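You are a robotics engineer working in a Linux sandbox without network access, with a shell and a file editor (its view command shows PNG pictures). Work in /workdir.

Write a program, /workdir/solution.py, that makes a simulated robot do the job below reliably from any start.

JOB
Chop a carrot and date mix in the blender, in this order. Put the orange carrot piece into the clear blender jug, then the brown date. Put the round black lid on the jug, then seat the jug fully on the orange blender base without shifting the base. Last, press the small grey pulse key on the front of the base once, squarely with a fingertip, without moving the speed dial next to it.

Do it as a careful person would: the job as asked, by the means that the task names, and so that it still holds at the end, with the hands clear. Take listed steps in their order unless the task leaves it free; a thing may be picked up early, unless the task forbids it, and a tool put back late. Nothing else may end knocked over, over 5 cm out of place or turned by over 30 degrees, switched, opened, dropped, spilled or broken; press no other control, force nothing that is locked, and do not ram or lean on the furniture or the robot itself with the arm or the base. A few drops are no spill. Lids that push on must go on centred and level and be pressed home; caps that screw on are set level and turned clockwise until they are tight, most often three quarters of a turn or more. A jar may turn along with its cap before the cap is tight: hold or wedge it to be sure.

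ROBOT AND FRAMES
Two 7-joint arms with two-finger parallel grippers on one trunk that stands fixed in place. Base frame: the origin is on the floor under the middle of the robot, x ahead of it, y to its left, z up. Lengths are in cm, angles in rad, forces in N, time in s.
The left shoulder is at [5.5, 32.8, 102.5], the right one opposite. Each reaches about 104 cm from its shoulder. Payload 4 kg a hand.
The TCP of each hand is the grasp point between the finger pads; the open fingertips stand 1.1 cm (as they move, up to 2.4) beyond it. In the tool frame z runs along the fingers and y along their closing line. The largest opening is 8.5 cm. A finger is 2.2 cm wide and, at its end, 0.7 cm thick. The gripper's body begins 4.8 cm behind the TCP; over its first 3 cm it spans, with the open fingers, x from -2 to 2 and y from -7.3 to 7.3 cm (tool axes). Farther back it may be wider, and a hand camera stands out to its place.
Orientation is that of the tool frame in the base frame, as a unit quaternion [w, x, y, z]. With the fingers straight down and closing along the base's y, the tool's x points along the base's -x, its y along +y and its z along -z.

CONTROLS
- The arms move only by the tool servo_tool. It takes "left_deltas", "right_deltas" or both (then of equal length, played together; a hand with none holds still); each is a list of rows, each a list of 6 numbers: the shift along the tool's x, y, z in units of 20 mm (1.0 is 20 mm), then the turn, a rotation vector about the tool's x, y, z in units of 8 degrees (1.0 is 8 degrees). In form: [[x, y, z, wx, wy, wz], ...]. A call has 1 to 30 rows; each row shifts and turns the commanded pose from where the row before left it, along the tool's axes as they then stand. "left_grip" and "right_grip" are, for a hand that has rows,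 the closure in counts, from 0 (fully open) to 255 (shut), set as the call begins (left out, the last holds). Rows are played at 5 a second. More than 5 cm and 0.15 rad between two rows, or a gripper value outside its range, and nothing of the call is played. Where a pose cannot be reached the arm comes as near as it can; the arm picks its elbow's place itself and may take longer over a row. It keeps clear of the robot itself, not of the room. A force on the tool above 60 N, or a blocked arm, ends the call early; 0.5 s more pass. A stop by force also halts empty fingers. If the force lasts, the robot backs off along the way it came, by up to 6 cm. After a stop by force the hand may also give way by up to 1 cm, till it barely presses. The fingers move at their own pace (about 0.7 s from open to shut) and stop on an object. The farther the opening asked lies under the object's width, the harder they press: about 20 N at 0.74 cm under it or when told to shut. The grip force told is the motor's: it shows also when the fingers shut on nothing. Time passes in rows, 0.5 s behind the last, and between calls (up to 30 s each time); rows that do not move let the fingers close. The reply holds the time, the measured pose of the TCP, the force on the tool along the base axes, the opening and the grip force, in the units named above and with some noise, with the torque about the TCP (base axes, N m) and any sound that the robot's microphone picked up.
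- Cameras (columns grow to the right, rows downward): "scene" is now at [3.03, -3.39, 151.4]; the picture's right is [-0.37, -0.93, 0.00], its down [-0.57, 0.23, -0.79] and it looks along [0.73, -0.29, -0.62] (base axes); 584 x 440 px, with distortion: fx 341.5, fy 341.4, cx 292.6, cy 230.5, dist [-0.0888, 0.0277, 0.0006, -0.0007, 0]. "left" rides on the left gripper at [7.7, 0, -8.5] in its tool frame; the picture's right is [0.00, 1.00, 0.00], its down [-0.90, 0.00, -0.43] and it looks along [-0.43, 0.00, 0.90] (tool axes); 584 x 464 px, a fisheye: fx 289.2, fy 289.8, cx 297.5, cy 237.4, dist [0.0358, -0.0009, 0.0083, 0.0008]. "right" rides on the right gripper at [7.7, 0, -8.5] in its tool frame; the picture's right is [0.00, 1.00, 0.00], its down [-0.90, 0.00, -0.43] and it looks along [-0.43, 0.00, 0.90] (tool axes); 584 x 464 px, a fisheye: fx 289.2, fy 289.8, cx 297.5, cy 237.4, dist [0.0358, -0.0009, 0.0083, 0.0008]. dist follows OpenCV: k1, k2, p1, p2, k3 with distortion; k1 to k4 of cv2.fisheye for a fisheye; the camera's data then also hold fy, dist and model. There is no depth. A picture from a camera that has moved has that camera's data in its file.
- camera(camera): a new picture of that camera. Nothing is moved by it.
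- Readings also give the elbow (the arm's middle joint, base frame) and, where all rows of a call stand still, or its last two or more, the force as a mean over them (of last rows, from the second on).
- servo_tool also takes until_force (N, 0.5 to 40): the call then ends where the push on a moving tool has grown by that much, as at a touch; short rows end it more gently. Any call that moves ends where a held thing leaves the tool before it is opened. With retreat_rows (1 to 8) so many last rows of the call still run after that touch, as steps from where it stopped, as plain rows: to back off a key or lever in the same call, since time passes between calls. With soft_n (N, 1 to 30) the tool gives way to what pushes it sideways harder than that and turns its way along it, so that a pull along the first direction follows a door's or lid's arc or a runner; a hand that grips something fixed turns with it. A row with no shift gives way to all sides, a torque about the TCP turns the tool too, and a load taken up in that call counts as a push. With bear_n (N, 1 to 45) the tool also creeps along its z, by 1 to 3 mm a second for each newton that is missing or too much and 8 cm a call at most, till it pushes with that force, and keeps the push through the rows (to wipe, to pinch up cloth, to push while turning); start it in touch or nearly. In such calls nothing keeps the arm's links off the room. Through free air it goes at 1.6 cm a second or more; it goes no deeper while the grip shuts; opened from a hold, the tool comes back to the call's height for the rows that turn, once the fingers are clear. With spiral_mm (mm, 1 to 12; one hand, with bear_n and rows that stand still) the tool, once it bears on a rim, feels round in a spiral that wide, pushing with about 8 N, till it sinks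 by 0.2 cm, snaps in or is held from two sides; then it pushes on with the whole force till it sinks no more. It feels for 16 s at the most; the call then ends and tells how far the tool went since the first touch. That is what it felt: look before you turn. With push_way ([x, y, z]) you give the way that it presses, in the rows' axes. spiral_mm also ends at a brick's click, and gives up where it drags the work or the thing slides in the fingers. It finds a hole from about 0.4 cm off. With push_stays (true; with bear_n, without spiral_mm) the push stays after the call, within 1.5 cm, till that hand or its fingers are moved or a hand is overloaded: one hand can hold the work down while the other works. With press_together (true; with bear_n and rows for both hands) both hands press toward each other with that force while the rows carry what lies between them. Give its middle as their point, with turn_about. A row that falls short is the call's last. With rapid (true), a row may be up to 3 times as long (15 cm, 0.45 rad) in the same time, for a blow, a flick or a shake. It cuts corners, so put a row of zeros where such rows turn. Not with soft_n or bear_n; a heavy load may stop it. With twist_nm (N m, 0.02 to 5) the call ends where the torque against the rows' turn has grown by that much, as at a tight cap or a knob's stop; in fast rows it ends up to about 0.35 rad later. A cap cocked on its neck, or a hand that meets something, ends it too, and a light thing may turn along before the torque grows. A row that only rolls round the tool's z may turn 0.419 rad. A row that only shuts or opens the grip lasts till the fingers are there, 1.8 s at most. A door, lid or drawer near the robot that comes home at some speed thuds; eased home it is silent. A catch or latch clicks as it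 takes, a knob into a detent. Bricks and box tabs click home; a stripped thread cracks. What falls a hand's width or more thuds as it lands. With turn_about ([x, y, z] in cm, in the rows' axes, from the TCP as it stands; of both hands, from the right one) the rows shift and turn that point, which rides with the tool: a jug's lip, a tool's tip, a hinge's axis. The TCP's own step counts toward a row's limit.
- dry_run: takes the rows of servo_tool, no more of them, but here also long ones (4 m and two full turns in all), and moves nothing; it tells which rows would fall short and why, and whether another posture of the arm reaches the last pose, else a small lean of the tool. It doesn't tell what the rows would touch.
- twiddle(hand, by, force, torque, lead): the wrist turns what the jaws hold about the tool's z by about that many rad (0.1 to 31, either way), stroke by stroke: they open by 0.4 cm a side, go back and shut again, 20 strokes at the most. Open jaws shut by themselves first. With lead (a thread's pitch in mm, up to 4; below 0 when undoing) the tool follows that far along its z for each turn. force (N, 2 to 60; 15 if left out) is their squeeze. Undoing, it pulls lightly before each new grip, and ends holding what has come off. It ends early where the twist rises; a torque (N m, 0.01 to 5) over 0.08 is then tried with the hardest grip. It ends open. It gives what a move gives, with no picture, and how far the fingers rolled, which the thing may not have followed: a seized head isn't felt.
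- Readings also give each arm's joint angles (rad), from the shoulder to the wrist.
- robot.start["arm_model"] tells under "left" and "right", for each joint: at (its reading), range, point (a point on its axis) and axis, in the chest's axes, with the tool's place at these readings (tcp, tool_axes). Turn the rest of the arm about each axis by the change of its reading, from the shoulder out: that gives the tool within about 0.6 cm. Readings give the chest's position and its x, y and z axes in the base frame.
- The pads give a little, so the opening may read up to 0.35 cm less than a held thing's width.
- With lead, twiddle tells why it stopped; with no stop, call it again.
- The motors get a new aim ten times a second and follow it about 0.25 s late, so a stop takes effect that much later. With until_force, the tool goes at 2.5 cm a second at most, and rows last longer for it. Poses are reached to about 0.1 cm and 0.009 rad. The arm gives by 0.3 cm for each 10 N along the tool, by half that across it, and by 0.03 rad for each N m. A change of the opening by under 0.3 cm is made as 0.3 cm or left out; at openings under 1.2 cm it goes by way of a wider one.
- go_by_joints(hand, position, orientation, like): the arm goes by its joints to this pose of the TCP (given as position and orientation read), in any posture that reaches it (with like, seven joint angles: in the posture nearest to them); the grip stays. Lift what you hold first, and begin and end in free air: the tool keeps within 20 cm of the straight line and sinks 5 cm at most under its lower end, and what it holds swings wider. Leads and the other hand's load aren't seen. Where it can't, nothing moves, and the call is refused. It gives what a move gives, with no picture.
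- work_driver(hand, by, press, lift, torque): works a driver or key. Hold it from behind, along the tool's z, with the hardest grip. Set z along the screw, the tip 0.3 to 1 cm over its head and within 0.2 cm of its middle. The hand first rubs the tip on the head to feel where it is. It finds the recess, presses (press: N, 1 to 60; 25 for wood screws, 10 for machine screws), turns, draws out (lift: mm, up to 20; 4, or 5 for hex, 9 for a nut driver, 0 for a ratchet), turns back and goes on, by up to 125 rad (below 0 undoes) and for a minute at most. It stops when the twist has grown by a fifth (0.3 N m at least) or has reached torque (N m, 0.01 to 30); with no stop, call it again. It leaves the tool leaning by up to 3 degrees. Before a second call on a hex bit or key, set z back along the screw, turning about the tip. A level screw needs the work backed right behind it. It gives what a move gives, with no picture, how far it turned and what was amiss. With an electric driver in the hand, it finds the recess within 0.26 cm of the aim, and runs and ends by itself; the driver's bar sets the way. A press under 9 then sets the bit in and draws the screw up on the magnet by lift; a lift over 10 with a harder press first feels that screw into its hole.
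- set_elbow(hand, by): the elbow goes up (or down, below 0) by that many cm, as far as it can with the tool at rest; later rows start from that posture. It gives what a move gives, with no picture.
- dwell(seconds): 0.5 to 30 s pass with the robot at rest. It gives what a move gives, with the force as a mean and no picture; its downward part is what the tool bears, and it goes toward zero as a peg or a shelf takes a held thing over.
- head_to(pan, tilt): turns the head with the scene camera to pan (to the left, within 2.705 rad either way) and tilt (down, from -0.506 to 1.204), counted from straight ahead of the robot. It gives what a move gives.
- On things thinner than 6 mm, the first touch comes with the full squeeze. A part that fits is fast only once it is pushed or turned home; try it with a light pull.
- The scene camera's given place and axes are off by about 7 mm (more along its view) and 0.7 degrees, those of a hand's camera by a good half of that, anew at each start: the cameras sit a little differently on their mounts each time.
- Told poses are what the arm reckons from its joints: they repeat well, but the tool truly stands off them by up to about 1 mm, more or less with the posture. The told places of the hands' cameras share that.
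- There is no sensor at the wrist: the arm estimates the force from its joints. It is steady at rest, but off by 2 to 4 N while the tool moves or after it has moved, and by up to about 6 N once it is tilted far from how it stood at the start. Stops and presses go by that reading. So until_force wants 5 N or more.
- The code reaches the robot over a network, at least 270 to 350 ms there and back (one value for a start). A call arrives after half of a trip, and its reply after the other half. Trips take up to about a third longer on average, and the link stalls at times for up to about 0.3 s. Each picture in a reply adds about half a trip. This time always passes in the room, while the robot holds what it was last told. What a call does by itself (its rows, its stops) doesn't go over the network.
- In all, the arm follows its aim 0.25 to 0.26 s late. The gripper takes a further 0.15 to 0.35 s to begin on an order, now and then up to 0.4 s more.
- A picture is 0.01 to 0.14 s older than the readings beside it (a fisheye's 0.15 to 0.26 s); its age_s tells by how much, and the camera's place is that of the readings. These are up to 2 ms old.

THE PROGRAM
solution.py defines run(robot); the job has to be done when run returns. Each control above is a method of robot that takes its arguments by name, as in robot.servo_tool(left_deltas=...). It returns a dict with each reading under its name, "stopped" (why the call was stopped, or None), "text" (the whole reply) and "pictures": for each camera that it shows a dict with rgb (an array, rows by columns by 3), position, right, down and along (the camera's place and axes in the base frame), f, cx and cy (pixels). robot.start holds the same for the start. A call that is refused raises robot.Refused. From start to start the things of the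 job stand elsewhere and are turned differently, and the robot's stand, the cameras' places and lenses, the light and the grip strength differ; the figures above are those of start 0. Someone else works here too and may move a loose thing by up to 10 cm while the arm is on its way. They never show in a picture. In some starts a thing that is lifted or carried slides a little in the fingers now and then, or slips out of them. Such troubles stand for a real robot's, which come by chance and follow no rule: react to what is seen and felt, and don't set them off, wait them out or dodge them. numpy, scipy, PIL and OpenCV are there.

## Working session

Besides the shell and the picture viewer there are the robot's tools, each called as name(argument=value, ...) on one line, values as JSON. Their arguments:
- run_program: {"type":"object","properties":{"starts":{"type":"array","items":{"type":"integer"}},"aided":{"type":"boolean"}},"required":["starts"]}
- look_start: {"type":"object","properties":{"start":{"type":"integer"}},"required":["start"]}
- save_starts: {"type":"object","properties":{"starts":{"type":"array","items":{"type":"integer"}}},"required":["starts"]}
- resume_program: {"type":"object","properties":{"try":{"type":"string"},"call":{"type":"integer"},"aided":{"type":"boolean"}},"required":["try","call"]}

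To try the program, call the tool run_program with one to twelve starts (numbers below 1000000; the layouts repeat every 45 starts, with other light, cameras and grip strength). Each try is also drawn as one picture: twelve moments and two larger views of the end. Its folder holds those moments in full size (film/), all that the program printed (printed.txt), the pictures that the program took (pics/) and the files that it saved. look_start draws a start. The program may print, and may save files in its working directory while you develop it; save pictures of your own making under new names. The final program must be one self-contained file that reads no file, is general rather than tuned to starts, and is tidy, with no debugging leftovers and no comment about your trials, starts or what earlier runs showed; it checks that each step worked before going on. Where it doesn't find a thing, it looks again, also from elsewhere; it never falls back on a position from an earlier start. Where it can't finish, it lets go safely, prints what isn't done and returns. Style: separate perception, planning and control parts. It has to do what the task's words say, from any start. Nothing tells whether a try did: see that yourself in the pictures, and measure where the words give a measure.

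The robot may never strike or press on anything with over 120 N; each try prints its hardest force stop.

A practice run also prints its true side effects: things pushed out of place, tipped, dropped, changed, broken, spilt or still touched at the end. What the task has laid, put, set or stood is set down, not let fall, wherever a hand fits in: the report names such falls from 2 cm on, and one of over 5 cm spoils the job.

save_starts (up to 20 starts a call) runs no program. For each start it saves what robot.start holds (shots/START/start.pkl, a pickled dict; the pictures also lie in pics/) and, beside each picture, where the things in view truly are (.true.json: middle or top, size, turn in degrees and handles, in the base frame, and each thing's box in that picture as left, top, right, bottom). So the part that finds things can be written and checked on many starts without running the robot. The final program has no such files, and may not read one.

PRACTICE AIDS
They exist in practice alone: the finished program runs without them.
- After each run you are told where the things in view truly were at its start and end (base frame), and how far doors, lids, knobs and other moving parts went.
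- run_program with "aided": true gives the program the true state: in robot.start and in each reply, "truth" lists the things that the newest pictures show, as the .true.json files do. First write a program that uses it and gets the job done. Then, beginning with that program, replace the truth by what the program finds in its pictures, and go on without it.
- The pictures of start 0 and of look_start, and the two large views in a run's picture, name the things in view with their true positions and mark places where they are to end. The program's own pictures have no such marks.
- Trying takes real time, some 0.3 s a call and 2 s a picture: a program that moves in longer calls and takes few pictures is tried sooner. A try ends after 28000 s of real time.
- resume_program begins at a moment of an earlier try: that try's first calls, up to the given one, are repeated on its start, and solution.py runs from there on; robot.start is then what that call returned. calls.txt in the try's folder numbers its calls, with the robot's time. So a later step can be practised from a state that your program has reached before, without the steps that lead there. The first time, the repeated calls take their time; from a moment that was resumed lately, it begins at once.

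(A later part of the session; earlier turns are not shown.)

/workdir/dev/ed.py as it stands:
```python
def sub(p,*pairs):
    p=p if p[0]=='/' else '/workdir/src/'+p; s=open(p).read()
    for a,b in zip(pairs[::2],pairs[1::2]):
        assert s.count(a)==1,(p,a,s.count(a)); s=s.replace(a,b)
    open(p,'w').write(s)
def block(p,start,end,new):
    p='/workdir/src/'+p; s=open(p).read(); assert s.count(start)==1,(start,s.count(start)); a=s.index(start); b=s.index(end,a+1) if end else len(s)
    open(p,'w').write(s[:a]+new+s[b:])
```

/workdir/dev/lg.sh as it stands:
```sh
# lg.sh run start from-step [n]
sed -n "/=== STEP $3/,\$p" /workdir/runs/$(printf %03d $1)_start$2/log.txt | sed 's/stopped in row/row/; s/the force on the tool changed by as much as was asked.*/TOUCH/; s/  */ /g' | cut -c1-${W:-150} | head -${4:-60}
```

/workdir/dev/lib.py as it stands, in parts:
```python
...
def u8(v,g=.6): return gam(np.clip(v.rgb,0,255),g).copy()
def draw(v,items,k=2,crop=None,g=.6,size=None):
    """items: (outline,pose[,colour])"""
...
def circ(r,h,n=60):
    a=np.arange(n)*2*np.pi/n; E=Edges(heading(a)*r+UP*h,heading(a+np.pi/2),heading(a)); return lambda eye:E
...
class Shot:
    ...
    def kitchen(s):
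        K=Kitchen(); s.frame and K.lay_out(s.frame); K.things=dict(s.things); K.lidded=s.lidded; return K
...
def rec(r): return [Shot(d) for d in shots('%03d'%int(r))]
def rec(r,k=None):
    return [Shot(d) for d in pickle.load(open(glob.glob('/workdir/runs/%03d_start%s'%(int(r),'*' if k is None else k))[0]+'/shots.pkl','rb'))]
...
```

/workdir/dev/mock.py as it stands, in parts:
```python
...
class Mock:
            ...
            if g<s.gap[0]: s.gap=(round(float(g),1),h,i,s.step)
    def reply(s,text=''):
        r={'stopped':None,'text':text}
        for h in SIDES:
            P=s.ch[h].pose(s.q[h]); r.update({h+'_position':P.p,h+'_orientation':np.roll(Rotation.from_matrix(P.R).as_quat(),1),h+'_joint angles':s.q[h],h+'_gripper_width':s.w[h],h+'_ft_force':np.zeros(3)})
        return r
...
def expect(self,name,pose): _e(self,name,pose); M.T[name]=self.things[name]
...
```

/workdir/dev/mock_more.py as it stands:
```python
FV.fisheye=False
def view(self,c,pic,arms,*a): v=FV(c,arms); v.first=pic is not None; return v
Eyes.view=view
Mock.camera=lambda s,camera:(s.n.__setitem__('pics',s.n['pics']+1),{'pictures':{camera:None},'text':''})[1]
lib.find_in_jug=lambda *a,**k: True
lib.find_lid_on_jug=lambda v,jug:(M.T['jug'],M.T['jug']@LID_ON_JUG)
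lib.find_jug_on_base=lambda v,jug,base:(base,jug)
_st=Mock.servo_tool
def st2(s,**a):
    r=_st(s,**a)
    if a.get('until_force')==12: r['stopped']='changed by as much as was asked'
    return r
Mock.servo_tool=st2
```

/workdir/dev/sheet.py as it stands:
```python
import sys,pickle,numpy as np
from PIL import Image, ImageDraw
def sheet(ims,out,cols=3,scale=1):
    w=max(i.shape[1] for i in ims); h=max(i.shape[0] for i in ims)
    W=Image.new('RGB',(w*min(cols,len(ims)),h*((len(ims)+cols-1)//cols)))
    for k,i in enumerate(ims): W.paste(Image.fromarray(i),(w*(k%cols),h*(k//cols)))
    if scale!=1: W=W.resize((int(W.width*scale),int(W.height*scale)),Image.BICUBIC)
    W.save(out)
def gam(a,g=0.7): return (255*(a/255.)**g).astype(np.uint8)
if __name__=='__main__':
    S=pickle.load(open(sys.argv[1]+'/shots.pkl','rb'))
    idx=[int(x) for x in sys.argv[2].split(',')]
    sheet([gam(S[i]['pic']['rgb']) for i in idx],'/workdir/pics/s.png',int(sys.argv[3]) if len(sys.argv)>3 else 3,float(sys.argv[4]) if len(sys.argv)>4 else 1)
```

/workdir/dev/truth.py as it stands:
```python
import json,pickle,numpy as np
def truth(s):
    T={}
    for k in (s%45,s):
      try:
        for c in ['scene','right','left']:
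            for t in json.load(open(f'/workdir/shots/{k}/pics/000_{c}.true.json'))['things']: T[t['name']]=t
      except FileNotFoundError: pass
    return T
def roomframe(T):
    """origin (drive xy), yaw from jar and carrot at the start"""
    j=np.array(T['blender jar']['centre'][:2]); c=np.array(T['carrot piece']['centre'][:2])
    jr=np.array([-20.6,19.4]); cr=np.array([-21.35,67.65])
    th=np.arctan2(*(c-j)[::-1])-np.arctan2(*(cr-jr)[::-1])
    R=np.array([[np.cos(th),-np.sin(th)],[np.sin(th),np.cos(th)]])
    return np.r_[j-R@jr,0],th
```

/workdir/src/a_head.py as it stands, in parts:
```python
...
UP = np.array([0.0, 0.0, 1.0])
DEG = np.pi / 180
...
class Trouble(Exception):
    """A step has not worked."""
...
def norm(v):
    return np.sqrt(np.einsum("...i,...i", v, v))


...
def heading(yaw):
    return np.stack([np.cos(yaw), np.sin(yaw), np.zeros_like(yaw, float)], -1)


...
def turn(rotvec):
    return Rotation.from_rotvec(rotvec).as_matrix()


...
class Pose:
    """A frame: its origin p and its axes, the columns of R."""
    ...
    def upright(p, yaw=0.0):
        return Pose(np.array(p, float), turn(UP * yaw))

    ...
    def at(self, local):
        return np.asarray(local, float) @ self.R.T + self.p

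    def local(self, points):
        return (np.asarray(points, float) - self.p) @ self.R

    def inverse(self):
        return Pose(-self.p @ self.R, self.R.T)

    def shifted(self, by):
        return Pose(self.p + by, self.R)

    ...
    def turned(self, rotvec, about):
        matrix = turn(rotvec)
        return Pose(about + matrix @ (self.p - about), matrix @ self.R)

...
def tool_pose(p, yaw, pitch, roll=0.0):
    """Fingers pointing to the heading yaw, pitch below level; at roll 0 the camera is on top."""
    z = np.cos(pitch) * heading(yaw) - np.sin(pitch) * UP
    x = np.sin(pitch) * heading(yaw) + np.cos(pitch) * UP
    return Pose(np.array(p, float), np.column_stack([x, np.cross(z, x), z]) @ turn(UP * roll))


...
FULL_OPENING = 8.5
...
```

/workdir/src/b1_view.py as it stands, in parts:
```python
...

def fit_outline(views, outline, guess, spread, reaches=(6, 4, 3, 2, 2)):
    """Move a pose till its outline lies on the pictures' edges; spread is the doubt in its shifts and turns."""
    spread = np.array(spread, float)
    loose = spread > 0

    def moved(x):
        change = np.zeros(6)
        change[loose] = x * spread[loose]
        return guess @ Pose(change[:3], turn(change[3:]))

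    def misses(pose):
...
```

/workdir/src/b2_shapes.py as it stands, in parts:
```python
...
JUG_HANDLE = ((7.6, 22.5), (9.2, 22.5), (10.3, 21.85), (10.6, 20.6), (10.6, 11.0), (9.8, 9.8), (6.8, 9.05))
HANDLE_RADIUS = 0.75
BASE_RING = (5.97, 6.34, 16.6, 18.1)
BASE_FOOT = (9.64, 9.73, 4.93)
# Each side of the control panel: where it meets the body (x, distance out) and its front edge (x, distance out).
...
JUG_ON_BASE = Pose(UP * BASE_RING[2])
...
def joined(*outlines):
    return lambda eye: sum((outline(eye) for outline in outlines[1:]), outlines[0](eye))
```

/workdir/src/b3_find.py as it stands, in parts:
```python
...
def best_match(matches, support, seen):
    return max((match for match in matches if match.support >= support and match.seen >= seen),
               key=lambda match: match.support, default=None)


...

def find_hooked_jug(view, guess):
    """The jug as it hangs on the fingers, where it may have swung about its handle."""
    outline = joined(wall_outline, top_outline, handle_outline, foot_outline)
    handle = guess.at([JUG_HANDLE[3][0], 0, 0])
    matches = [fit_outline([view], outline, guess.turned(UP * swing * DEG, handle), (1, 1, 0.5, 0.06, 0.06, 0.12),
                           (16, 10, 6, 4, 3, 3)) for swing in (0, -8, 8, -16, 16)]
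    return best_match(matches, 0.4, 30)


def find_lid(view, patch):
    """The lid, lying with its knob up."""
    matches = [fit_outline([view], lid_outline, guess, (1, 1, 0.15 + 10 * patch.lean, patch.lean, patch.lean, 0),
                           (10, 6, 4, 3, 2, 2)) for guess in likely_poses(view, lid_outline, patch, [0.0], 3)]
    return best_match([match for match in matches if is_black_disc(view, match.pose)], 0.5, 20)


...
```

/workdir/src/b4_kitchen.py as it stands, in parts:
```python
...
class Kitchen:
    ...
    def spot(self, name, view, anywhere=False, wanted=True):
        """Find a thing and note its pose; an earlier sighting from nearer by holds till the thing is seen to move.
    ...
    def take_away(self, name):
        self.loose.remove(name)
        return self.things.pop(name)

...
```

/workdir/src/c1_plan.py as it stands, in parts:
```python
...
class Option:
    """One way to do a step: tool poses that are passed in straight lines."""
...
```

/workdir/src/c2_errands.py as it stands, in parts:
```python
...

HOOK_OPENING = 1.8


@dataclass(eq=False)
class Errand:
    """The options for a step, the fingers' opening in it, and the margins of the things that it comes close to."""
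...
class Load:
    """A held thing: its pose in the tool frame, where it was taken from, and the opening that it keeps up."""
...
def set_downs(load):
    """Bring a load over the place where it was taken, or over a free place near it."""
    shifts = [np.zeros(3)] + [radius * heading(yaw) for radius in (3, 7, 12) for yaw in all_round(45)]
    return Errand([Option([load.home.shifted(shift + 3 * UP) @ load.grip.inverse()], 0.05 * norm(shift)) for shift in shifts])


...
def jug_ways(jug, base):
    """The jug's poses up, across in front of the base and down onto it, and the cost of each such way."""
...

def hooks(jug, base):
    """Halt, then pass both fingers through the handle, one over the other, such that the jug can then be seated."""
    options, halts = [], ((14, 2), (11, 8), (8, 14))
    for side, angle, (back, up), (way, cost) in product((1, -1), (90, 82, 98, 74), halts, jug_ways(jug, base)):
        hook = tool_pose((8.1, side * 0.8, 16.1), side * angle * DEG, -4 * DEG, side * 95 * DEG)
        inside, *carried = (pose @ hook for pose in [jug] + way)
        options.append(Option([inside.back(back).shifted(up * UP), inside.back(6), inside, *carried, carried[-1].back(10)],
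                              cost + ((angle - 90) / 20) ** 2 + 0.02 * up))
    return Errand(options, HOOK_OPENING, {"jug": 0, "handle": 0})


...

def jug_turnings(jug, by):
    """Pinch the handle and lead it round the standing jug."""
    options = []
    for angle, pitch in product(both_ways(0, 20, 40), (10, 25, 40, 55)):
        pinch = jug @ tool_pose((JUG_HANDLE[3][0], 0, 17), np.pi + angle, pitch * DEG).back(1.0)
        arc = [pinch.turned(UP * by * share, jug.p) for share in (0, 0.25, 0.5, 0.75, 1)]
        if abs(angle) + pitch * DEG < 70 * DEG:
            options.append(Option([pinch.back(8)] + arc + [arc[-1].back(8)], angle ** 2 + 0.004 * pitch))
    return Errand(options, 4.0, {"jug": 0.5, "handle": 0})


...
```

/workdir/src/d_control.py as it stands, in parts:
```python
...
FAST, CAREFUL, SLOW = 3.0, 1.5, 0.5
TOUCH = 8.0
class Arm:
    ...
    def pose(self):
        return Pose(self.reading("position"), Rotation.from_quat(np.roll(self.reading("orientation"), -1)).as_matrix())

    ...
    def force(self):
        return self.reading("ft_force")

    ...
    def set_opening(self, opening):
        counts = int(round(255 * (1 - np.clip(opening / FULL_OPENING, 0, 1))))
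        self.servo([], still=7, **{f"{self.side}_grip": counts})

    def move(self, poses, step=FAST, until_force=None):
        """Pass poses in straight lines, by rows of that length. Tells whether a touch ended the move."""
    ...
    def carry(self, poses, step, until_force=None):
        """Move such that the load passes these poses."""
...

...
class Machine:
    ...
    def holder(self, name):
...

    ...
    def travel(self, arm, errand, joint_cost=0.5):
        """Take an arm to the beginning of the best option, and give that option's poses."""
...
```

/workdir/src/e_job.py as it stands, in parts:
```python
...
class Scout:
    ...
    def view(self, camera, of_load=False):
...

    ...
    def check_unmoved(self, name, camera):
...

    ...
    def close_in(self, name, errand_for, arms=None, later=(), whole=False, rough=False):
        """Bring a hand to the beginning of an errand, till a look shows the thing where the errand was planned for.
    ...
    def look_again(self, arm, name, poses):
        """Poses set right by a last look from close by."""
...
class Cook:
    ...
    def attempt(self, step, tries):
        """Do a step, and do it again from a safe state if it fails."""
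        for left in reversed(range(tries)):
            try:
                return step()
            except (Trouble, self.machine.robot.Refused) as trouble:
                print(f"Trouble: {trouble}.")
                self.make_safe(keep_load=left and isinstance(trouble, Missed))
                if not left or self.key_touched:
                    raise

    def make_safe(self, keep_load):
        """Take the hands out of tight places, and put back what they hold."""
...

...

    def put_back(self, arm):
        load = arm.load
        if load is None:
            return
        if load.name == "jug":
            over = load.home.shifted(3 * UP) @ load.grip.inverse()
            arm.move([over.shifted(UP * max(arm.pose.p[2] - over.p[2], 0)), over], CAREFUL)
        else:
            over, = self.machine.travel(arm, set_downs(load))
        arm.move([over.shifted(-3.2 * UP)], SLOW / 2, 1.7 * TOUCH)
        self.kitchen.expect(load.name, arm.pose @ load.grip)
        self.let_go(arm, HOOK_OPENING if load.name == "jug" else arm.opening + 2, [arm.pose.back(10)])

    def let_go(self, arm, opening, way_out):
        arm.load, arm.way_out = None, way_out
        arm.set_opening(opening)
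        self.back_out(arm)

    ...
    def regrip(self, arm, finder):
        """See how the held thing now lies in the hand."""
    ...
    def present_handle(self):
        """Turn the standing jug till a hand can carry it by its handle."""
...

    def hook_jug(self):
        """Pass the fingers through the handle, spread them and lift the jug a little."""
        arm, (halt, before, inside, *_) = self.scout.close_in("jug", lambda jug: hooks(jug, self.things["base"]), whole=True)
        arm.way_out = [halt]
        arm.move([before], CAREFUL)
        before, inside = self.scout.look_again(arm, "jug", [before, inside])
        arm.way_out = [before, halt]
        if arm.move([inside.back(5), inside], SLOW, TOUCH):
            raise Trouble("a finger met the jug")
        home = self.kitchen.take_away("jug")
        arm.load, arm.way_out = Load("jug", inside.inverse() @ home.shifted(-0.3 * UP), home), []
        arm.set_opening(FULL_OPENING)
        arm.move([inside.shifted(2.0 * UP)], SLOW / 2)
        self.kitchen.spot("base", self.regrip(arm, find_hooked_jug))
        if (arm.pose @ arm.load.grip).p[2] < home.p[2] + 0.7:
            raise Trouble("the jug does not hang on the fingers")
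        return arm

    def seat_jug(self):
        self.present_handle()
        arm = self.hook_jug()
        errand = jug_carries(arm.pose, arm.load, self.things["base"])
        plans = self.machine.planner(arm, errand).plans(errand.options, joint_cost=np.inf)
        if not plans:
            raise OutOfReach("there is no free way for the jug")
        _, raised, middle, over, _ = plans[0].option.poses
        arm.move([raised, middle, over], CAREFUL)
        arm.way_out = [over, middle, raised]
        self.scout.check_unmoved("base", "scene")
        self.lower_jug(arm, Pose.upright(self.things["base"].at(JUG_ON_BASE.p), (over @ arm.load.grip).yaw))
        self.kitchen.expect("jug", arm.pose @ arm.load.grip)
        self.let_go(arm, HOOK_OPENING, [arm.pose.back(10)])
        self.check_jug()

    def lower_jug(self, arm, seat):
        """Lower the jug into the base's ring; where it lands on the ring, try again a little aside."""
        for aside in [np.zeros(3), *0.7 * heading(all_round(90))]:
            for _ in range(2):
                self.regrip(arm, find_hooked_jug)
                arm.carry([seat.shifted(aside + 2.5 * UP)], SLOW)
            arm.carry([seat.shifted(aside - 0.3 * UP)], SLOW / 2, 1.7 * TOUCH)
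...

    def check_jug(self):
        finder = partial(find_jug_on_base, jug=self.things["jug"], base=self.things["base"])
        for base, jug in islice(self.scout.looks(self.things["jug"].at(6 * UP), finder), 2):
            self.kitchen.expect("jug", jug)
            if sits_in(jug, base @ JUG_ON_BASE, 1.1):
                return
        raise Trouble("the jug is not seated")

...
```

View /tmp/a.png

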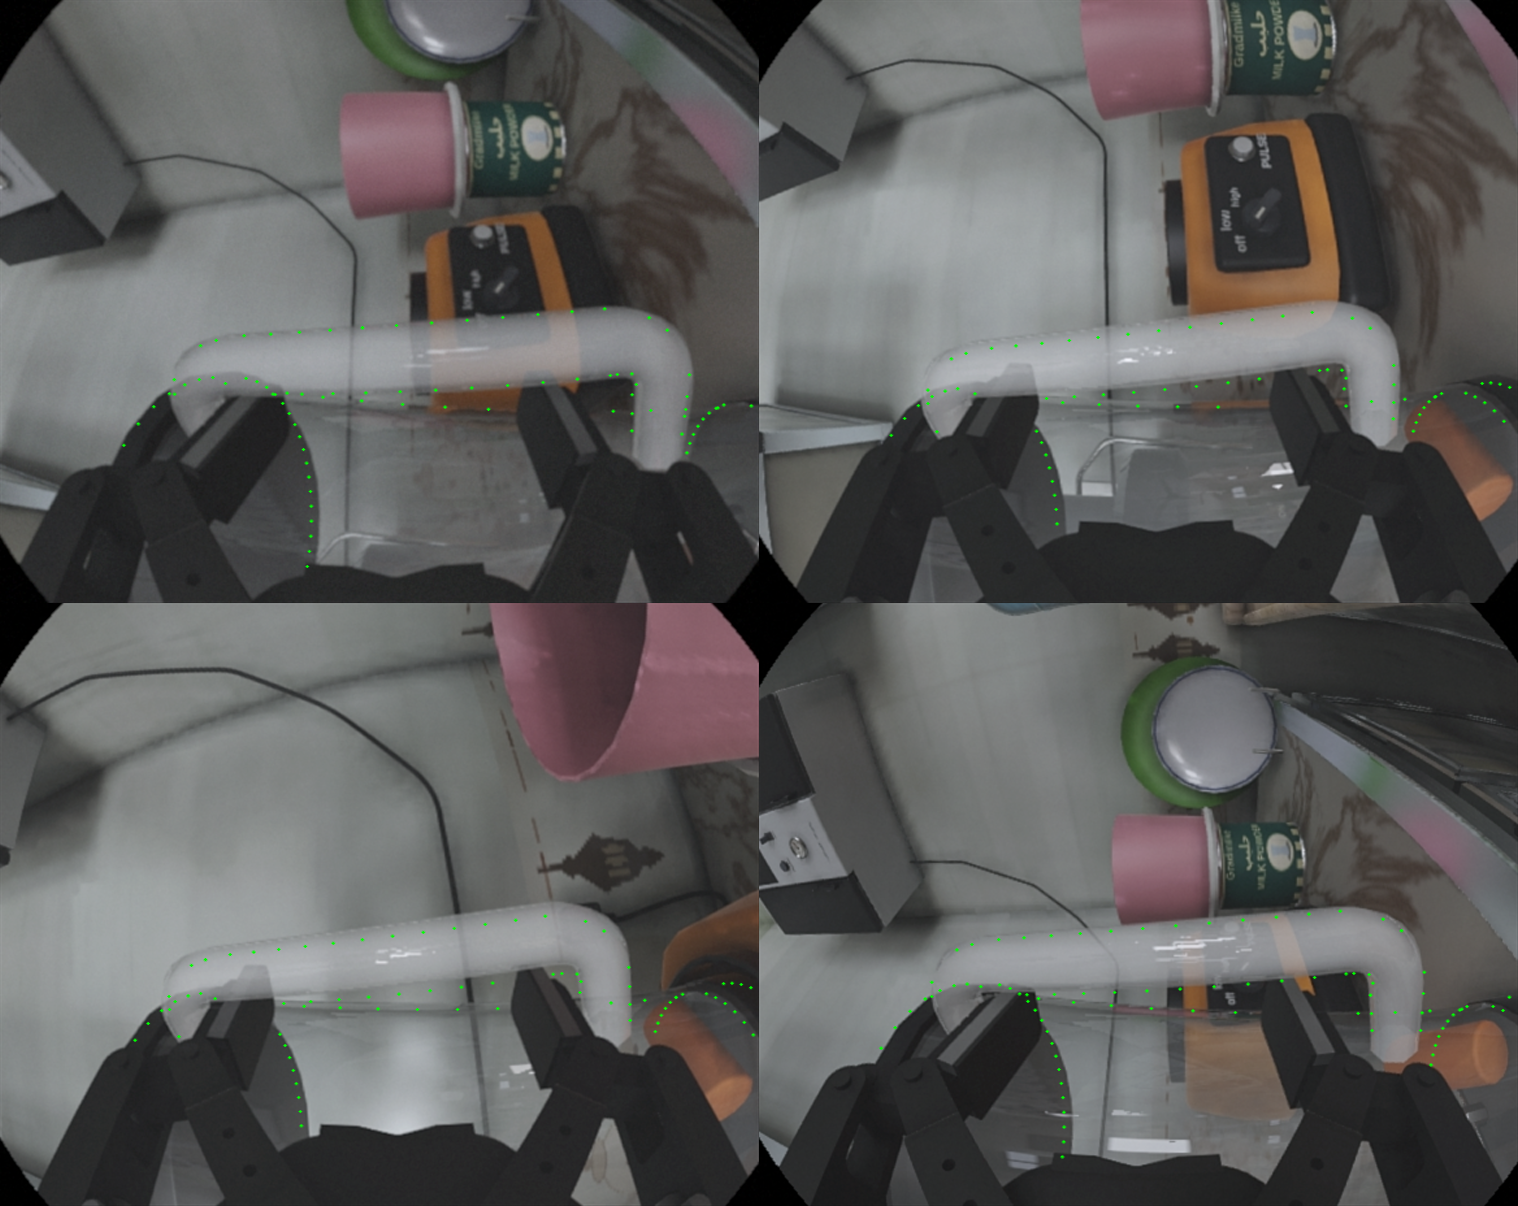

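```bash
cd /workdir/dev; cat > /tmp/e.py <<'EOF'
from ed import *
sub('b1_view.py','''def fit_outline(views, outline, guess, spread, reaches=(6, 4, 3, 2, 2)):
    """Move a pose till its outline lies on the pictures' edges; spread is the doubt in its shifts and turns."""
''','''def fit_outline(views, outline, guess, spread, reaches=(6, 4, 3, 2, 2), pivot=np.zeros(3)):
    """Move a pose till its outline lies on the pictures' edges; spread is the doubt in its shifts and turns."""
''','''        return guess @ Pose(change[:3], turn(change[3:]))
''','''        return guess @ Pose(pivot + change[:3], turn(change[3:])) @ Pose(-pivot)
''')
block('b3_find.py','def find_hooked_jug(','def find_lid(','''def find_hooked_jug(view, guess):
    """The jug with the fingers in its handle; its foot can only have strayed along them or downward."""
    outline = joined(wall_outline, top_outline, handle_outline, foot_outline)
    matches = [fit_outline([view], outline, guess.shifted(guess.R @ [0, along, -down]), (0.2, 0.5, 0.4, 0.04, 0.015, 0.015),
                           (20, 12, 8, 5, 3, 3), 16 * UP) for along, down in ((0, 0), (0, 0.7), (-0.6, 0), (0.6, 0))]
    match = best_match(matches, 0.42, 30)
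    return match and replace(match, pose=Pose(guess.at(guess.local(match.pose.p) * [0, 1, 1]), guess.R))


''')
sub('c2_errands.py','''HOOK_OPENING = 1.8


''','')
block('c2_errands.py','def hooks(','def jug_turnings(','''def hook_poses(side):
    """In the jug's frame: the hand before the handle, its shut fingers in it, deep enough to spread, and bearing it."""
    inside, deep, loaded = (tool_pose((radius, 0, height), side * 93 * DEG, -2 * DEG, side * roll * DEG).back(-depth)
                            for radius, height, roll, depth in ((8.15, 15.95, 96, -0.3), (8.25, 15.95, 96, 1.0),
                                                                (8.1, 16.1, 99, 1.0)))
    return [inside.back(5.5), inside, deep, loaded]


def hooks(jug, base):
    """Halt, then pass both fingers through the handle, one over the other, such that the jug can then be seated."""
    options, halts = [], ((8, 2, 0), (5, 8, 0), (2, 14, 0), (7, 3, 20))
    for side, (back, up, swing), (way, cost) in product((1, -1), halts, jug_ways(jug, base)):
        before, *_, loaded = poses = hook_poses(side)
        halt = before.turned(-side * swing * DEG * UP, before.p).back(back).shifted([0.2 * swing, 0, up])
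        options.append(Option([jug @ pose for pose in [halt] + poses] + [pose @ loaded for pose in way] + [way[-1] @ before],
                              cost + 0.02 * up))
    return Errand(options, 0.0, {"jug": 0, "handle": 0})


''')
block('e_job.py','    def put_back(','    def let_go(','''    def put_back(self, arm):
        load = arm.load
        if load is not None:
            over, = self.machine.travel(arm, set_downs(load))
            arm.move([over.shifted(-3.2 * UP)], SLOW / 2, 1.7 * TOUCH)
            self.kitchen.expect(load.name, arm.pose @ load.grip)
            if load.name == "jug":
                self.unhook(arm)
            else:
                self.let_go(arm, arm.opening + 2, [arm.pose.back(10)])

''')
block('e_job.py','    def hook_jug(','    def check_jug(','''    def hook_jug(self):
        """Pass the fingers through the handle, spread them and lift the jug a little. Gives the arm and its way on."""
        arm, (halt, *poses) = self.scout.close_in("jug", lambda jug: hooks(jug, self.things["base"]), whole=True)
        arm.way_out = [halt]
        arm.move(poses[:1], CAREFUL)
        before, inside, deep, loaded, raised, middle, over, *_ = self.scout.look_again(arm, "jug", poses)
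        arm.way_out = [before, halt]
        for way, opening in (([inside.back(4), inside], 7.0), ([deep], FULL_OPENING)):
            if arm.move(way, SLOW, TOUCH):
                raise Trouble("a finger met the jug")
            arm.set_opening(opening)
        if not find_hooked_jug(self.scout.view(arm.side), self.things["jug"]):
            arm.set_opening(7.0)
            raise Trouble("the fingers missed the jug's handle")
        home, unloaded = self.kitchen.take_away("jug"), arm.force
        arm.load, arm.way_out = Load("jug", loaded.inverse() @ home, home), []
        arm.move([loaded, loaded.shifted(2 * UP)], SLOW / 2)
        if (unloaded - arm.force)[2] < JUG_WEIGHT / 2:
            raise Trouble("the jug does not hang on the fingers")
        return arm, [arm.pose, raised, middle, over]

    def unhook(self, arm):
        jug, arm.load = arm.pose @ arm.load.grip, None
        before, inside, deep, _ = (jug @ pose for pose in hook_poses(np.sign(jug.R[:, 1] @ arm.pose.R[:, 2])))
        arm.way_out = [inside, before]
        arm.move([deep], SLOW / 2)
        arm.set_opening(6.0)
        arm.move([inside], SLOW)
        self.let_go(arm, 1.5, [before])

    def seat_jug(self):
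        self.present_handle()
        arm, way = self.hook_jug()
        self.kitchen.spot("base", self.regrip(arm, find_hooked_jug))
        over = way[-1] @ arm.load.grip
        seat = Pose(self.things["base"].at(JUG_ON_BASE.p), over.R)
        if norm((over.p - seat.p)[:2]) > 4:
            raise Trouble("the base has been moved")
        arm.move(way[1:], CAREFUL)
        arm.way_out = way[::-1]
        self.scout.check_unmoved("base", "scene")
        self.lower_jug(arm, seat)
        self.kitchen.expect("jug", seat)
        self.unhook(arm)
        self.check_jug()

    def lower_jug(self, arm, seat):
        """Lower the jug into the base's ring; where the ring takes its weight too early, try again a little aside."""
        for aside in [np.zeros(3), *0.9 * heading(seat.yaw + np.array([90, 270, 150, 330, 30, 210]) * DEG)]:
            self.regrip(arm, find_hooked_jug)
            arm.carry([seat.shifted(aside + 2.5 * UP)], SLOW)
            hanging = arm.force
            arm.carry([seat.shifted(aside + 0.6 * UP)], SLOW / 2, 1.7 * TOUCH)
            if (arm.force - hanging)[2] < JUG_WEIGHT / 3:
                for depth in (0.15, 0.45, 0.75):
                    arm.carry([seat.shifted(aside - depth * UP)], SLOW / 2, 1.7 * TOUCH)
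                    if (arm.force - hanging)[2] > JUG_WEIGHT * 2 / 3:
                        return
            arm.move([arm.pose.shifted(3 * UP)], SLOW)
        raise Trouble("the jug does not go down into the base")

''')
sub('e_job.py','''                self.make_safe(keep_load=left and isinstance(trouble, Missed))
                if not left or self.key_touched:''','''                self.make_safe(keep_load=left and isinstance(trouble, Missed) and not self.machine.holder("jug"))
                if not left or self.key_touched or self.machine.holder("jug"):''')
sub('b2_shapes.py','''HANDLE_RADIUS = 0.75
''','''HANDLE_RADIUS = 0.75
JUG_WEIGHT = 7.3
''')
sub('/workdir/dev/mock.py',"h+'_ft_force':np.zeros(3)})","h+'_ft_force':s.force(h,P)})","    def reply(s,text=''):","""    def force(s,h,P):
        a=s.cook.machine.holder('jug')
        if not a or a.side!=h: return np.zeros(3)
        p=s.T['base'].local((P@a.load.grip).p); return -7.3*UP*(p[2]>(16.6 if norm(p[:2])<3 else 0))
    def reply(s,text=''):""")
EOF
./py /tmp/e.py; cat > mall.sh <<'EOF'
cd /workdir/dev; (./py mock.py $(seq 0 2 44) > o0.txt 2>&1 & ./py mock.py $(seq 1 2 43) > o1.txt 2>&1; wait); cat o0.txt o1.txt | tr -d "'" | sed ':a;N;$!ba;s/\n     / /g; s/servo: [0-9]*, //g; s/, pics: [0-9]*//g'
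EOF
timeout 570 sh mall.sh
```

```text
0 3 Done. lrlrrrr {joints: 9} t 255 cpu 11 gap (3.1, right, 5, put_lid_on) [1.2, 2.8, 0.5, 0.7, 1.9, 0.2]
2 48 Done. lllllll {joints: 2} t 202 cpu 9 gap (0.9, left, 2, date) [1.7, 1.7, 0.4, 0.4, 1.4, 0.1]
4 7 Done. lrrrrrr {joints: 7} t 223 cpu 15 gap (2.0, right, 4, pulse) [2.0, 1.9, 0.6, 0.7, 1.9, 0.2]
6 47 Trouble: the right arm finds no free way.
Trouble: the right arm finds no free way.
Trouble: the right arm finds no free way.
Not done: press the pulse key; take the hand away. lllll {joints: 3} t 177 cpu 12 gap (1.3, left, 2, carrot) [1.3, 0.4, 0.5, 0.9]
8 6 Done. lrrrrrr {joints: 8} t 220 cpu 11 gap (3.6, right, 5, put_lid_on) [1.4, 1.6, 0.5, 0.7, 1.9, 0.2]
10 1 Done. lrrrrrr {joints: 2} t 209 cpu 11 gap (3.4, right, 14, date) [1.3, 3.1, 0.4, 0.8, 1.7, 0.2]
12 1 Done. lrrrrrr {joints: 6} t 243 cpu 11 gap (2.0, right, 4, pulse) [1.3, 0.4, 0.4, 0.9, 1.8, 0.2]
14 6 Done. lrrrrrr {joints: 6} t 216 cpu 12 gap (2.0, right, 4, pulse) [1.7, 2.4, 1.1, 0.8, 1.9, 0.2]
16 -6 Done. lrrrrrr {joints: 6} t 239 cpu 13 gap (2.0, right, 4, pulse) [1.6, 0.5, 0.6, 0.9, 1.8, 0.2]
18 2 Done. lrrrrrr {joints: 8} t 239 cpu 12 gap (2.0, right, 4, pulse) [1.3, 1.6, 0.5, 0.7, 1.8, 0.2]
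20 6 Done. lrrrrrr {joints: 4} t 221 cpu 11 gap (2.0, right, 4, pulse) [1.5, 1.2, 0.5, 1.4, 1.9, 0.3]
22 0 Done. lrrrrrr {joints: 4} t 244 cpu 9 gap (3.2, right, 5, put_lid_on) [1.3, 0.3, 0.4, 0.9, 1.5, 0.2]
24 2 Done. lrrrrrr {joints: 4} t 204 cpu 9 gap (2.0, right, 4, pulse) [1.2, 0.8, 0.4, 0.8, 1.9, 0.3]
26 -41 Done. lrrrrrr {joints: 10} t 245 cpu 15 gap (1.3, right, 2, carrot) [1.0, 1.7, 0.4, 0.9, 1.7, 0.2]
28 -4 Done. lrrrrrr {joints: 4} t 228 cpu 11 gap (2.0, right, 4, pulse) [1.3, 1.4, 0.4, 0.7, 1.5, 0.2]
30 1 Done. lrrrrrr {joints: 6} t 211 cpu 11 gap (2.0, right, 4, pulse) [2.1, 2.7, 0.6, 0.7, 1.9, 0.3]
32 47 Done. lllllrr {joints: 4} t 215 cpu 10 gap (1.7, right, 8, pulse) [1.6, 0.9, 0.5, 0.8, 1.9, 0.2]
34 -5 Done. lrrrrrr {joints: 9} t 239 cpu 11 gap (2.0, right, 4, pulse) [1.3, 1.6, 0.4, 0.7, 1.8, 0.2]
36 49 Done. lllllll {joints: 2} t 201 cpu 8 gap (3.5, left, 5, put_lid_on) [1.6, 0.7, 0.5, 0.9, 1.6, 0.1]
38 -3 Done. lrrrrrr {joints: 7} t 240 cpu 15 gap (2.5, right, 2, seat_jug) [1.5, 0.8, 0.6, 0.9, 1.9, 0.2]
40 -3 Done. lrrrrrr {joints: 7} t 243 cpu 11 gap (2.0, right, 4, pulse) [1.3, 0.8, 0.4, 0.9, 1.8, 0.3]
42 -42 Done. lrrrrrr {joints: 7} t 240 cpu 19 gap (2.0, right, 4, pulse) [1.6, 0.9, 0.5, 0.9, 1.8, 0.3]
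44 3 Done. lrrrrrr {joints: 6} t 208 cpu 7 gap (2.0, right, 4, pulse) [1.3, 1.6, 0.4, 0.3, 1.9, 0.2]
1 -5 Done. lrrrrrr {joints: 4} t 244 cpu 10 gap (3.8, right, 2, put_lid_on) [1.3, 1.0, 0.4, 0.9, 1.5, 0.2]
3 -4 Done. lrrrrrr {joints: 7} t 244 cpu 11 gap (2.0, right, 4, pulse) [1.3, 0.6, 0.4, 0.9, 1.8, 0.3]
5 -1 Done. lrrrrrr {joints: 6} t 247 cpu 13 gap (2.0, right, 4, pulse) [1.5, 1.2, 0.4, 0.7, 1.9, 0.3]
7 2 Done. lrrrrrr {joints: 5} t 221 cpu 14 gap (2.8, right, 14, date) [1.7, 1.8, 0.4, 0.8, 1.6, 0.2]
9 1 Done. lrrrrrr {joints: 10} t 261 cpu 14 gap (2.6, right, 2, carrot) [1.4, 1.8, 0.4, 0.9, 1.4, 0.2]
11 -5 Done. lrrrrrr {joints: 4} t 238 cpu 9 gap (2.0, right, 4, pulse) [1.3, 0.7, 0.4, 0.9, 1.4, 0.3]
13 2 Done. lrrrrrr {joints: 6} t 234 cpu 10 gap (2.0, right, 4, pulse) [1.3, 0.8, 0.4, 0.7, 1.8, 0.2]
15 40 Done. llllrrr {joints: 3} t 213 cpu 10 gap (1.3, left, 2, carrot) [1.5, 1.3, 0.4, 0.7, 1.8, 0.2]
17 -3 Done. lrrrrrr {joints: 2} t 224 cpu 9 gap (2.7, right, 2, seat_jug) [1.3, 0.2, 0.4, 0.7, 1.6, 0.2]
19 -2 Done. lrrrrrr {joints: 4} t 248 cpu 13 gap (1.4, right, 14, date) [1.3, 2.6, 0.5, 0.7, 1.5, 0.2]
21 0 Done. lrrrrrr {joints: 9} t 240 cpu 12 gap (2.1, right, 14, date) [1.3, 2.0, 0.4, 0.8, 1.4, 0.2]
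23 -3 Done. lrrrrrr {joints: 7} t 242 cpu 11 gap (2.0, right, 4, pulse) [1.3, 0.9, 0.5, 0.9, 1.8, 0.2]
25 4 Done. lrrrrrr {joints: 6} t 202 cpu 8 gap (2.0, right, 4, pulse) [1.2, 1.6, 0.4, 0.7, 1.8, 0.3]
27 42 Done. lllllrr {joints: 4} t 209 cpu 9 gap (1.3, left, 2, carrot) [1.4, 2.0, 0.4, 0.3, 1.9, 0.2]
29 5 Done. lrrrrrr {joints: 5} t 216 cpu 10 gap (2.0, right, 4, pulse) [1.8, 0.9, 0.6, 0.7, 1.8, 0.3]
31 7 Done. lrrrrrr {joints: 4} t 203 cpu 10 gap (2.0, right, 4, pulse) [1.3, 2.6, 0.4, 0.7, 1.8, 0.2]
33 7 Done. lrrrrrr {joints: 4} t 208 cpu 7 gap (2.0, right, 4, pulse) [1.4, 1.6, 0.4, 0.2, 1.8, 0.1]
35 52 Done. lllllll {joints: 2} t 196 cpu 6 gap (1.3, left, 2, carrot) [1.4, 0.9, 0.4, 0.3, 1.3, 0.1]
37 0 Done. lrrrrrr {joints: 7} t 240 cpu 12 gap (2.8, right, 14, date) [1.3, 1.6, 0.4, 0.7, 1.6, 0.2]
39 4 Done. lrrrrrr {joints: 6} t 208 cpu 14 gap (1.8, right, 14, date) [2.0, 2.3, 0.5, 1.1, 1.8, 0.2]
41 -6 Done. lrrrrrr {joints: 10} t 245 cpu 13 gap (2.0, right, 4, pulse) [1.6, 1.7, 0.4, 0.7, 1.8, 0.2]
43 2 Done. lrlrrrr {joints: 6} t 221 cpu 9 gap (2.0, right, 4, pulse) [1.2, 3.0, 0.5, 0.4, 1.9, 0.3]
```

```bash
cd /workdir/dev && grep -n "start" ctl0.py | head; for k in 0 1 2 26; do t=$(grep "=== STEP seat_jug" ../runs/020_start$k/log.txt | awk '{print $1}'); echo "start $k t=$t"; grep -n "camera" ../runs/020_start$k/calls.txt | cut -c1-70 | grep -E " ($t|$((t-1)))\.[0-9]"; done; head -3 ../runs/020_start0/calls.txt | cut -c1-150; W=130 sh lg.sh 20 1 date 200 | grep -v " see " | sed '/STEP seat_jug/q' | grep -B12 -A6 Trouble;  W=130 sh lg.sh 20 2 put_lid 200 | sed '/STEP seat_jug/q' | grep -B7 -A12 Trouble | head -60
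```

```text
5:        s.r=robot; s.last=dict(robot.start); s.T={}; s.note(robot.start); s.shots=[]
15:        L=s.last; extra=[l for l in L['text'].split('\n') if not l.startswith(('left_','right_','chest','head','time','left joints','right joints'))]
start 0 t=194
71:71 193.9 s camera
start 1 t=213
75:75 213.5 s camera
start 2 t=210
78:78 210.0 s camera
start 26 t=156
53:53 156.2 s camera
1 7.7 s servo_tool
2 9.1 s head_to
3 9.4 s camera
 54 === STEP date
 54 plan R cost 0.91 (0.18) lead None route 2 yaw 86 pitch 78 [-0.7 0.75 -0.03 1.07 -0.16 1.43 -1.01]
 59 R JOINTS err 0.01 q [-0.86 0.66 -0.46 0.68 0.1 1.36 -0.4 ] [-12.8 -1.7 32.8] F [ 1.5 0.7 -1.1] w 4.35
 62 R JOINTS err 0.02 q [-0.7 0.75 -0.03 1.07 -0.16 1.43 -1.01] [-23.8 4.6 10.5] F [ 0. -0.2 0.6] w 4.35
 62 plan R cost 0.32 (0.18) lead 1 route None yaw 86 pitch 78 [-0.69 0.75 -0.01 1.07 -0.17 1.43 -1. ]
 63 R servo 2 [-23.7 4.6 10.6] F [ 0. -0.3 0. ] w 4.35
 63 PIC 10 right eye [-24.1 -4.3 16.8]
 63 PIC 11 scene eye [-78.7 59.7 66.6]
 63 NOPLAN 440
 63 PRINT Trouble: the right arm finds no free way.
 63 plan R cost 1.46 (0.73) lead None route 3 yaw -23 pitch 66 [0.88 1.07 0.31 0.49 0.12 1.46 1.89]
 74 R JOINTS err 0.01 q [-0.51 0.46 -0.09 0.78 0.02 1.46 -0.22] [-15.4 10. 37.6] F [ 1.2 -0.4 0. ] w 4.35
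 80 R JOINTS err 0.02 q [0.27 0.46 0.23 0.55 0.16 1.55 1.28] [-11.6 39.1 47.3] F [ 1.1 -1.5 -1.3] w 4.35
 82 R JOINTS err 0.03 q [0.88 1.07 0.31 0.49 0.12 1.46 1.89] [-19.1 80.1 10.1] F [ 0.2 -0.2 0.7] w 4.35
 82 plan R cost 0.79 (0.73) lead 1 route None yaw -23 pitch 66 [0.88 1.07 0.28 0.49 0.15 1.47 1.88]
 84 R servo 2 [-19.1 80.1 10.1] F [ 0.3 -0.3 0.4] w 4.35
 90 plan L cost 0.23 (0.13) lead 3 route None yaw -27 pitch 72 [ 0.24 0.14 0.24 2. 0.12 0.71 -0.43]
 96 L servo 17 [-20.8 44.1 13. ] F [ 0.2 -1.3 0.1] w 2.93
 99 L servo 7 _grip=0 [-20.8 44.1 13. ] F [ 0. -1. 0.1] w 8.51
 99 PIC 11 left eye [-16.6 42.1 24.1]
 99 see 11 l jug s0.64 n71 nohandle err [ 0.22 -0.05 -0.04] -1deg
 99 see 11 l lid s0.89 n48 err [ 0.25 -0.02 0.08]
 105 L servo 18 force=8.0 [-19. 43.1 6.6] F [-0.5 -0.2 0.4] w 8.51 !! row 17 (left hand): TOUCH
 105 PRINT Trouble: a finger met something on the way to the lid.
 107 L servo 6 [-21.1 44. 13. ] F [ 0.2 -0.8 0.1] w 8.51
 107 plan L cost 0.13 (0.13) lead 1 route None yaw -27 pitch 72 [ 0.22 0.14 0.22 2. 0.12 0.72 -0.44]
 108 L servo 2 [-20.9 44.1 13. ] F [ 0. -0.2 0.9] w 8.51
 108 PIC 12 left eye [-16.7 42.1 24.1]
 108 see 12 l jug s0.65 n71 nohandle err [ 0.22 -0.11 -0.06] -1deg
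 108 see 12 l lid s0.98 n44 err [ 0.16 -0.02 -0.01]
 108 plan L cost 0.45 (0.35) lead 1 route None yaw 12 pitch 50 [ 0.68 0.26 0.37 2.15 0.87 0.82 -2.01]
 113 L servo 8 [-19.9 47.4 11.6] F [-1.4 -0.7 0.6] w 8.51
 113 PIC 13 left eye [-19.8 47.6 23.6]
 113 see 13 l lid s0.98 n46 err [ 0.14 -0.05 0.05]
 119 L servo 17 force=8.0 [-14.9 48.5 5.4] F [-0.1 -0.7 -0.4] w 8.51
 121 L servo 7 _grip=255 [-14.9 48.5 5.6] F [-0.3 -0.2 2.7] w 5.89
--
 139 see 17 r jug s0.80 n151 err [0.15 0.03 0.11] -0deg
 139 plan R cost 0.30 (0.19) lead 1 route None yaw -22 pitch 59 [ 0.95 -0.03 0.52 1.13 0.01 1.51 0.01]
 144 R servo 13 [-59.6 11.6 46.8] F [ 0. -1.1 1. ] w 8.51
 144 plan L cost 0.44 (0.00) lead 1 route None yaw 12 pitch 49 [ 0.94 -0.08 0.59 1.66 0.74 1.45 -1.46]
 145 L servo 2 [-18.7 51. 35.2] F [-0.9 -1.2 -0.7] w 5.89
 145 PIC 18 left eye [-18.6 51.1 47.2]
 145 see 18 l jug none
 145 PRINT Trouble: the jug was not found.
 145 plan L cost 0.45 (0.35) lead 3 route None yaw 12 pitch 49 [ 0.89 0.42 0.62 2.09 0.74 0.7 -1.95]
 150 L servo 14 [-20.2 44. 8.6] F [ 0. -1.1 -0.3] w 5.89
 154 L servo 14 force=13.6 [-20. 43.8 5.6] F [-0.7 -0.5 4.8] w 5.89
 157 L servo 7 _grip=18 [-20. 43.8 5.6] F [-0.8 -0.7 0.6] w 7.94
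 160 L servo 8 [-26.3 42.4 13.1] F [-1.8 -0.8 -0.2] w 7.94
 160 plan L cost 0.22 (0.13) lead 1 route None yaw -27 pitch 72 [ 0.54 0.11 0.56 2.04 0.07 0.71 -0.4 ]
 163 L servo 8 [-22.1 45. 13.1] F [-0.6 0. 0.8] w 7.94
 165 L servo 7 _grip=0 [-22.1 45. 13.1] F [-0.7 0.1 1. ] w 8.51
 165 PIC 19 left eye [-18. 43. 24.2]
 165 see 19 l jug s0.59 n72 nohandle err [ 0.23 -0.12 -0.03] -1deg
 165 see 19 l lid s0.83 n48 err [ 0.15 -0. 0. ]
 170 L servo 19 force=8.0 [-19.9 43.9 5.5] F [-0.7 0.1 -0.3] w 8.51
```

```bash
cd /workdir/dev && V=1 ./py mock.py 0 2 4 6 | sed -n '/^6 47/,$p' | tail -14; grep -n " date " ../runs/020_start1/log.txt | head; cat > /tmp/a.py <<'EOF'
from lib import *
R=rec(20,1); ims=[]
for i in (7,8):
    s=R[i]; ims.append(draw(s.view,[(circ(2,0.7),s.frame@Pose.upright([-23.8,6,0]))],k=1,g=.8))
s=rec(20,2)[18]; ims.append(u8(s.view,.8))
sheet(ims,'/tmp/a.png',3)
EOF
./py /tmp/a.py
```

```text
   put_lid_on L cost 0.38 (0.25) lead 3 route None [-23.  45.  12.] yaw -26 pitch 59 [-0.56  0.19 -0.91  2.15  0.87  0.62 -1.32] 4s
   put_lid_on L cost 0.46 (0.00) lead 3 route None [-19.  51.  35.] yaw -31 pitch 60 [-1.04 -0.2  -0.74  1.61 -0.15  1.15  0.04] 5s
   put_lid_on L cost 0.12 (0.00) lead 1 route None [-23.  40.  37.] yaw -76 pitch 53 [-1.03 -0.03 -0.85  1.5  -0.44  1.18 -2.38] 5s
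   seat_jug L cost 0.90 (0.19) lead None route 3 [-35.  24.  17.] yaw -41 pitch -2 [ 1.04  0.77  0.07  2.28  2.06  1.52 -1.41] 7s
   seat_jug L cost 0.06 (0.04) lead 1 route None [-35.  24.  17.] yaw -41 pitch -2 [ 1.04  0.77  0.07  2.28  2.06  1.52 -1.41] 7s
   seat_jug L cost 0.08 (0.00) lead 1 route None [-25.   8.  38.] yaw -16 pitch 25 [ 0.78  0.79 -0.01  0.66  1.09  1.39 -1.34] 7s
   no plan 70
Trouble: the right arm finds no free way.
   no plan 67
Trouble: the right arm finds no free way.
   no plan 83
Trouble: the right arm finds no free way.
Not done: press the pulse key; take the hand away.
     lllll {'servo': 51, 'joints': 3, 'pics': 21} t 177 cpu 13 gap (1.3, 'left', 2, 'carrot') [1.3, 0.4, 0.5, 0.9]
26:    4       see 4 r date s0.88 n70 err [-13.83 -71.02  -0.  ] -72deg
27:    4       see 3 s date none
28:    4       see 1 r date none
29:    4       see 0 s date none
37:   20       see 5 r date none
43:   23       see 6 r date none
53:   40       see 7 r date none
70:   63       see 10 r date none
75:   63       see 11 s date s1.21 n111 err [ 0.25  0.15 -0.  ] -3deg
87:   84       see 12 r date s1.39 n120 err [ 0.09 -0.02 -0.  ] 0deg
```

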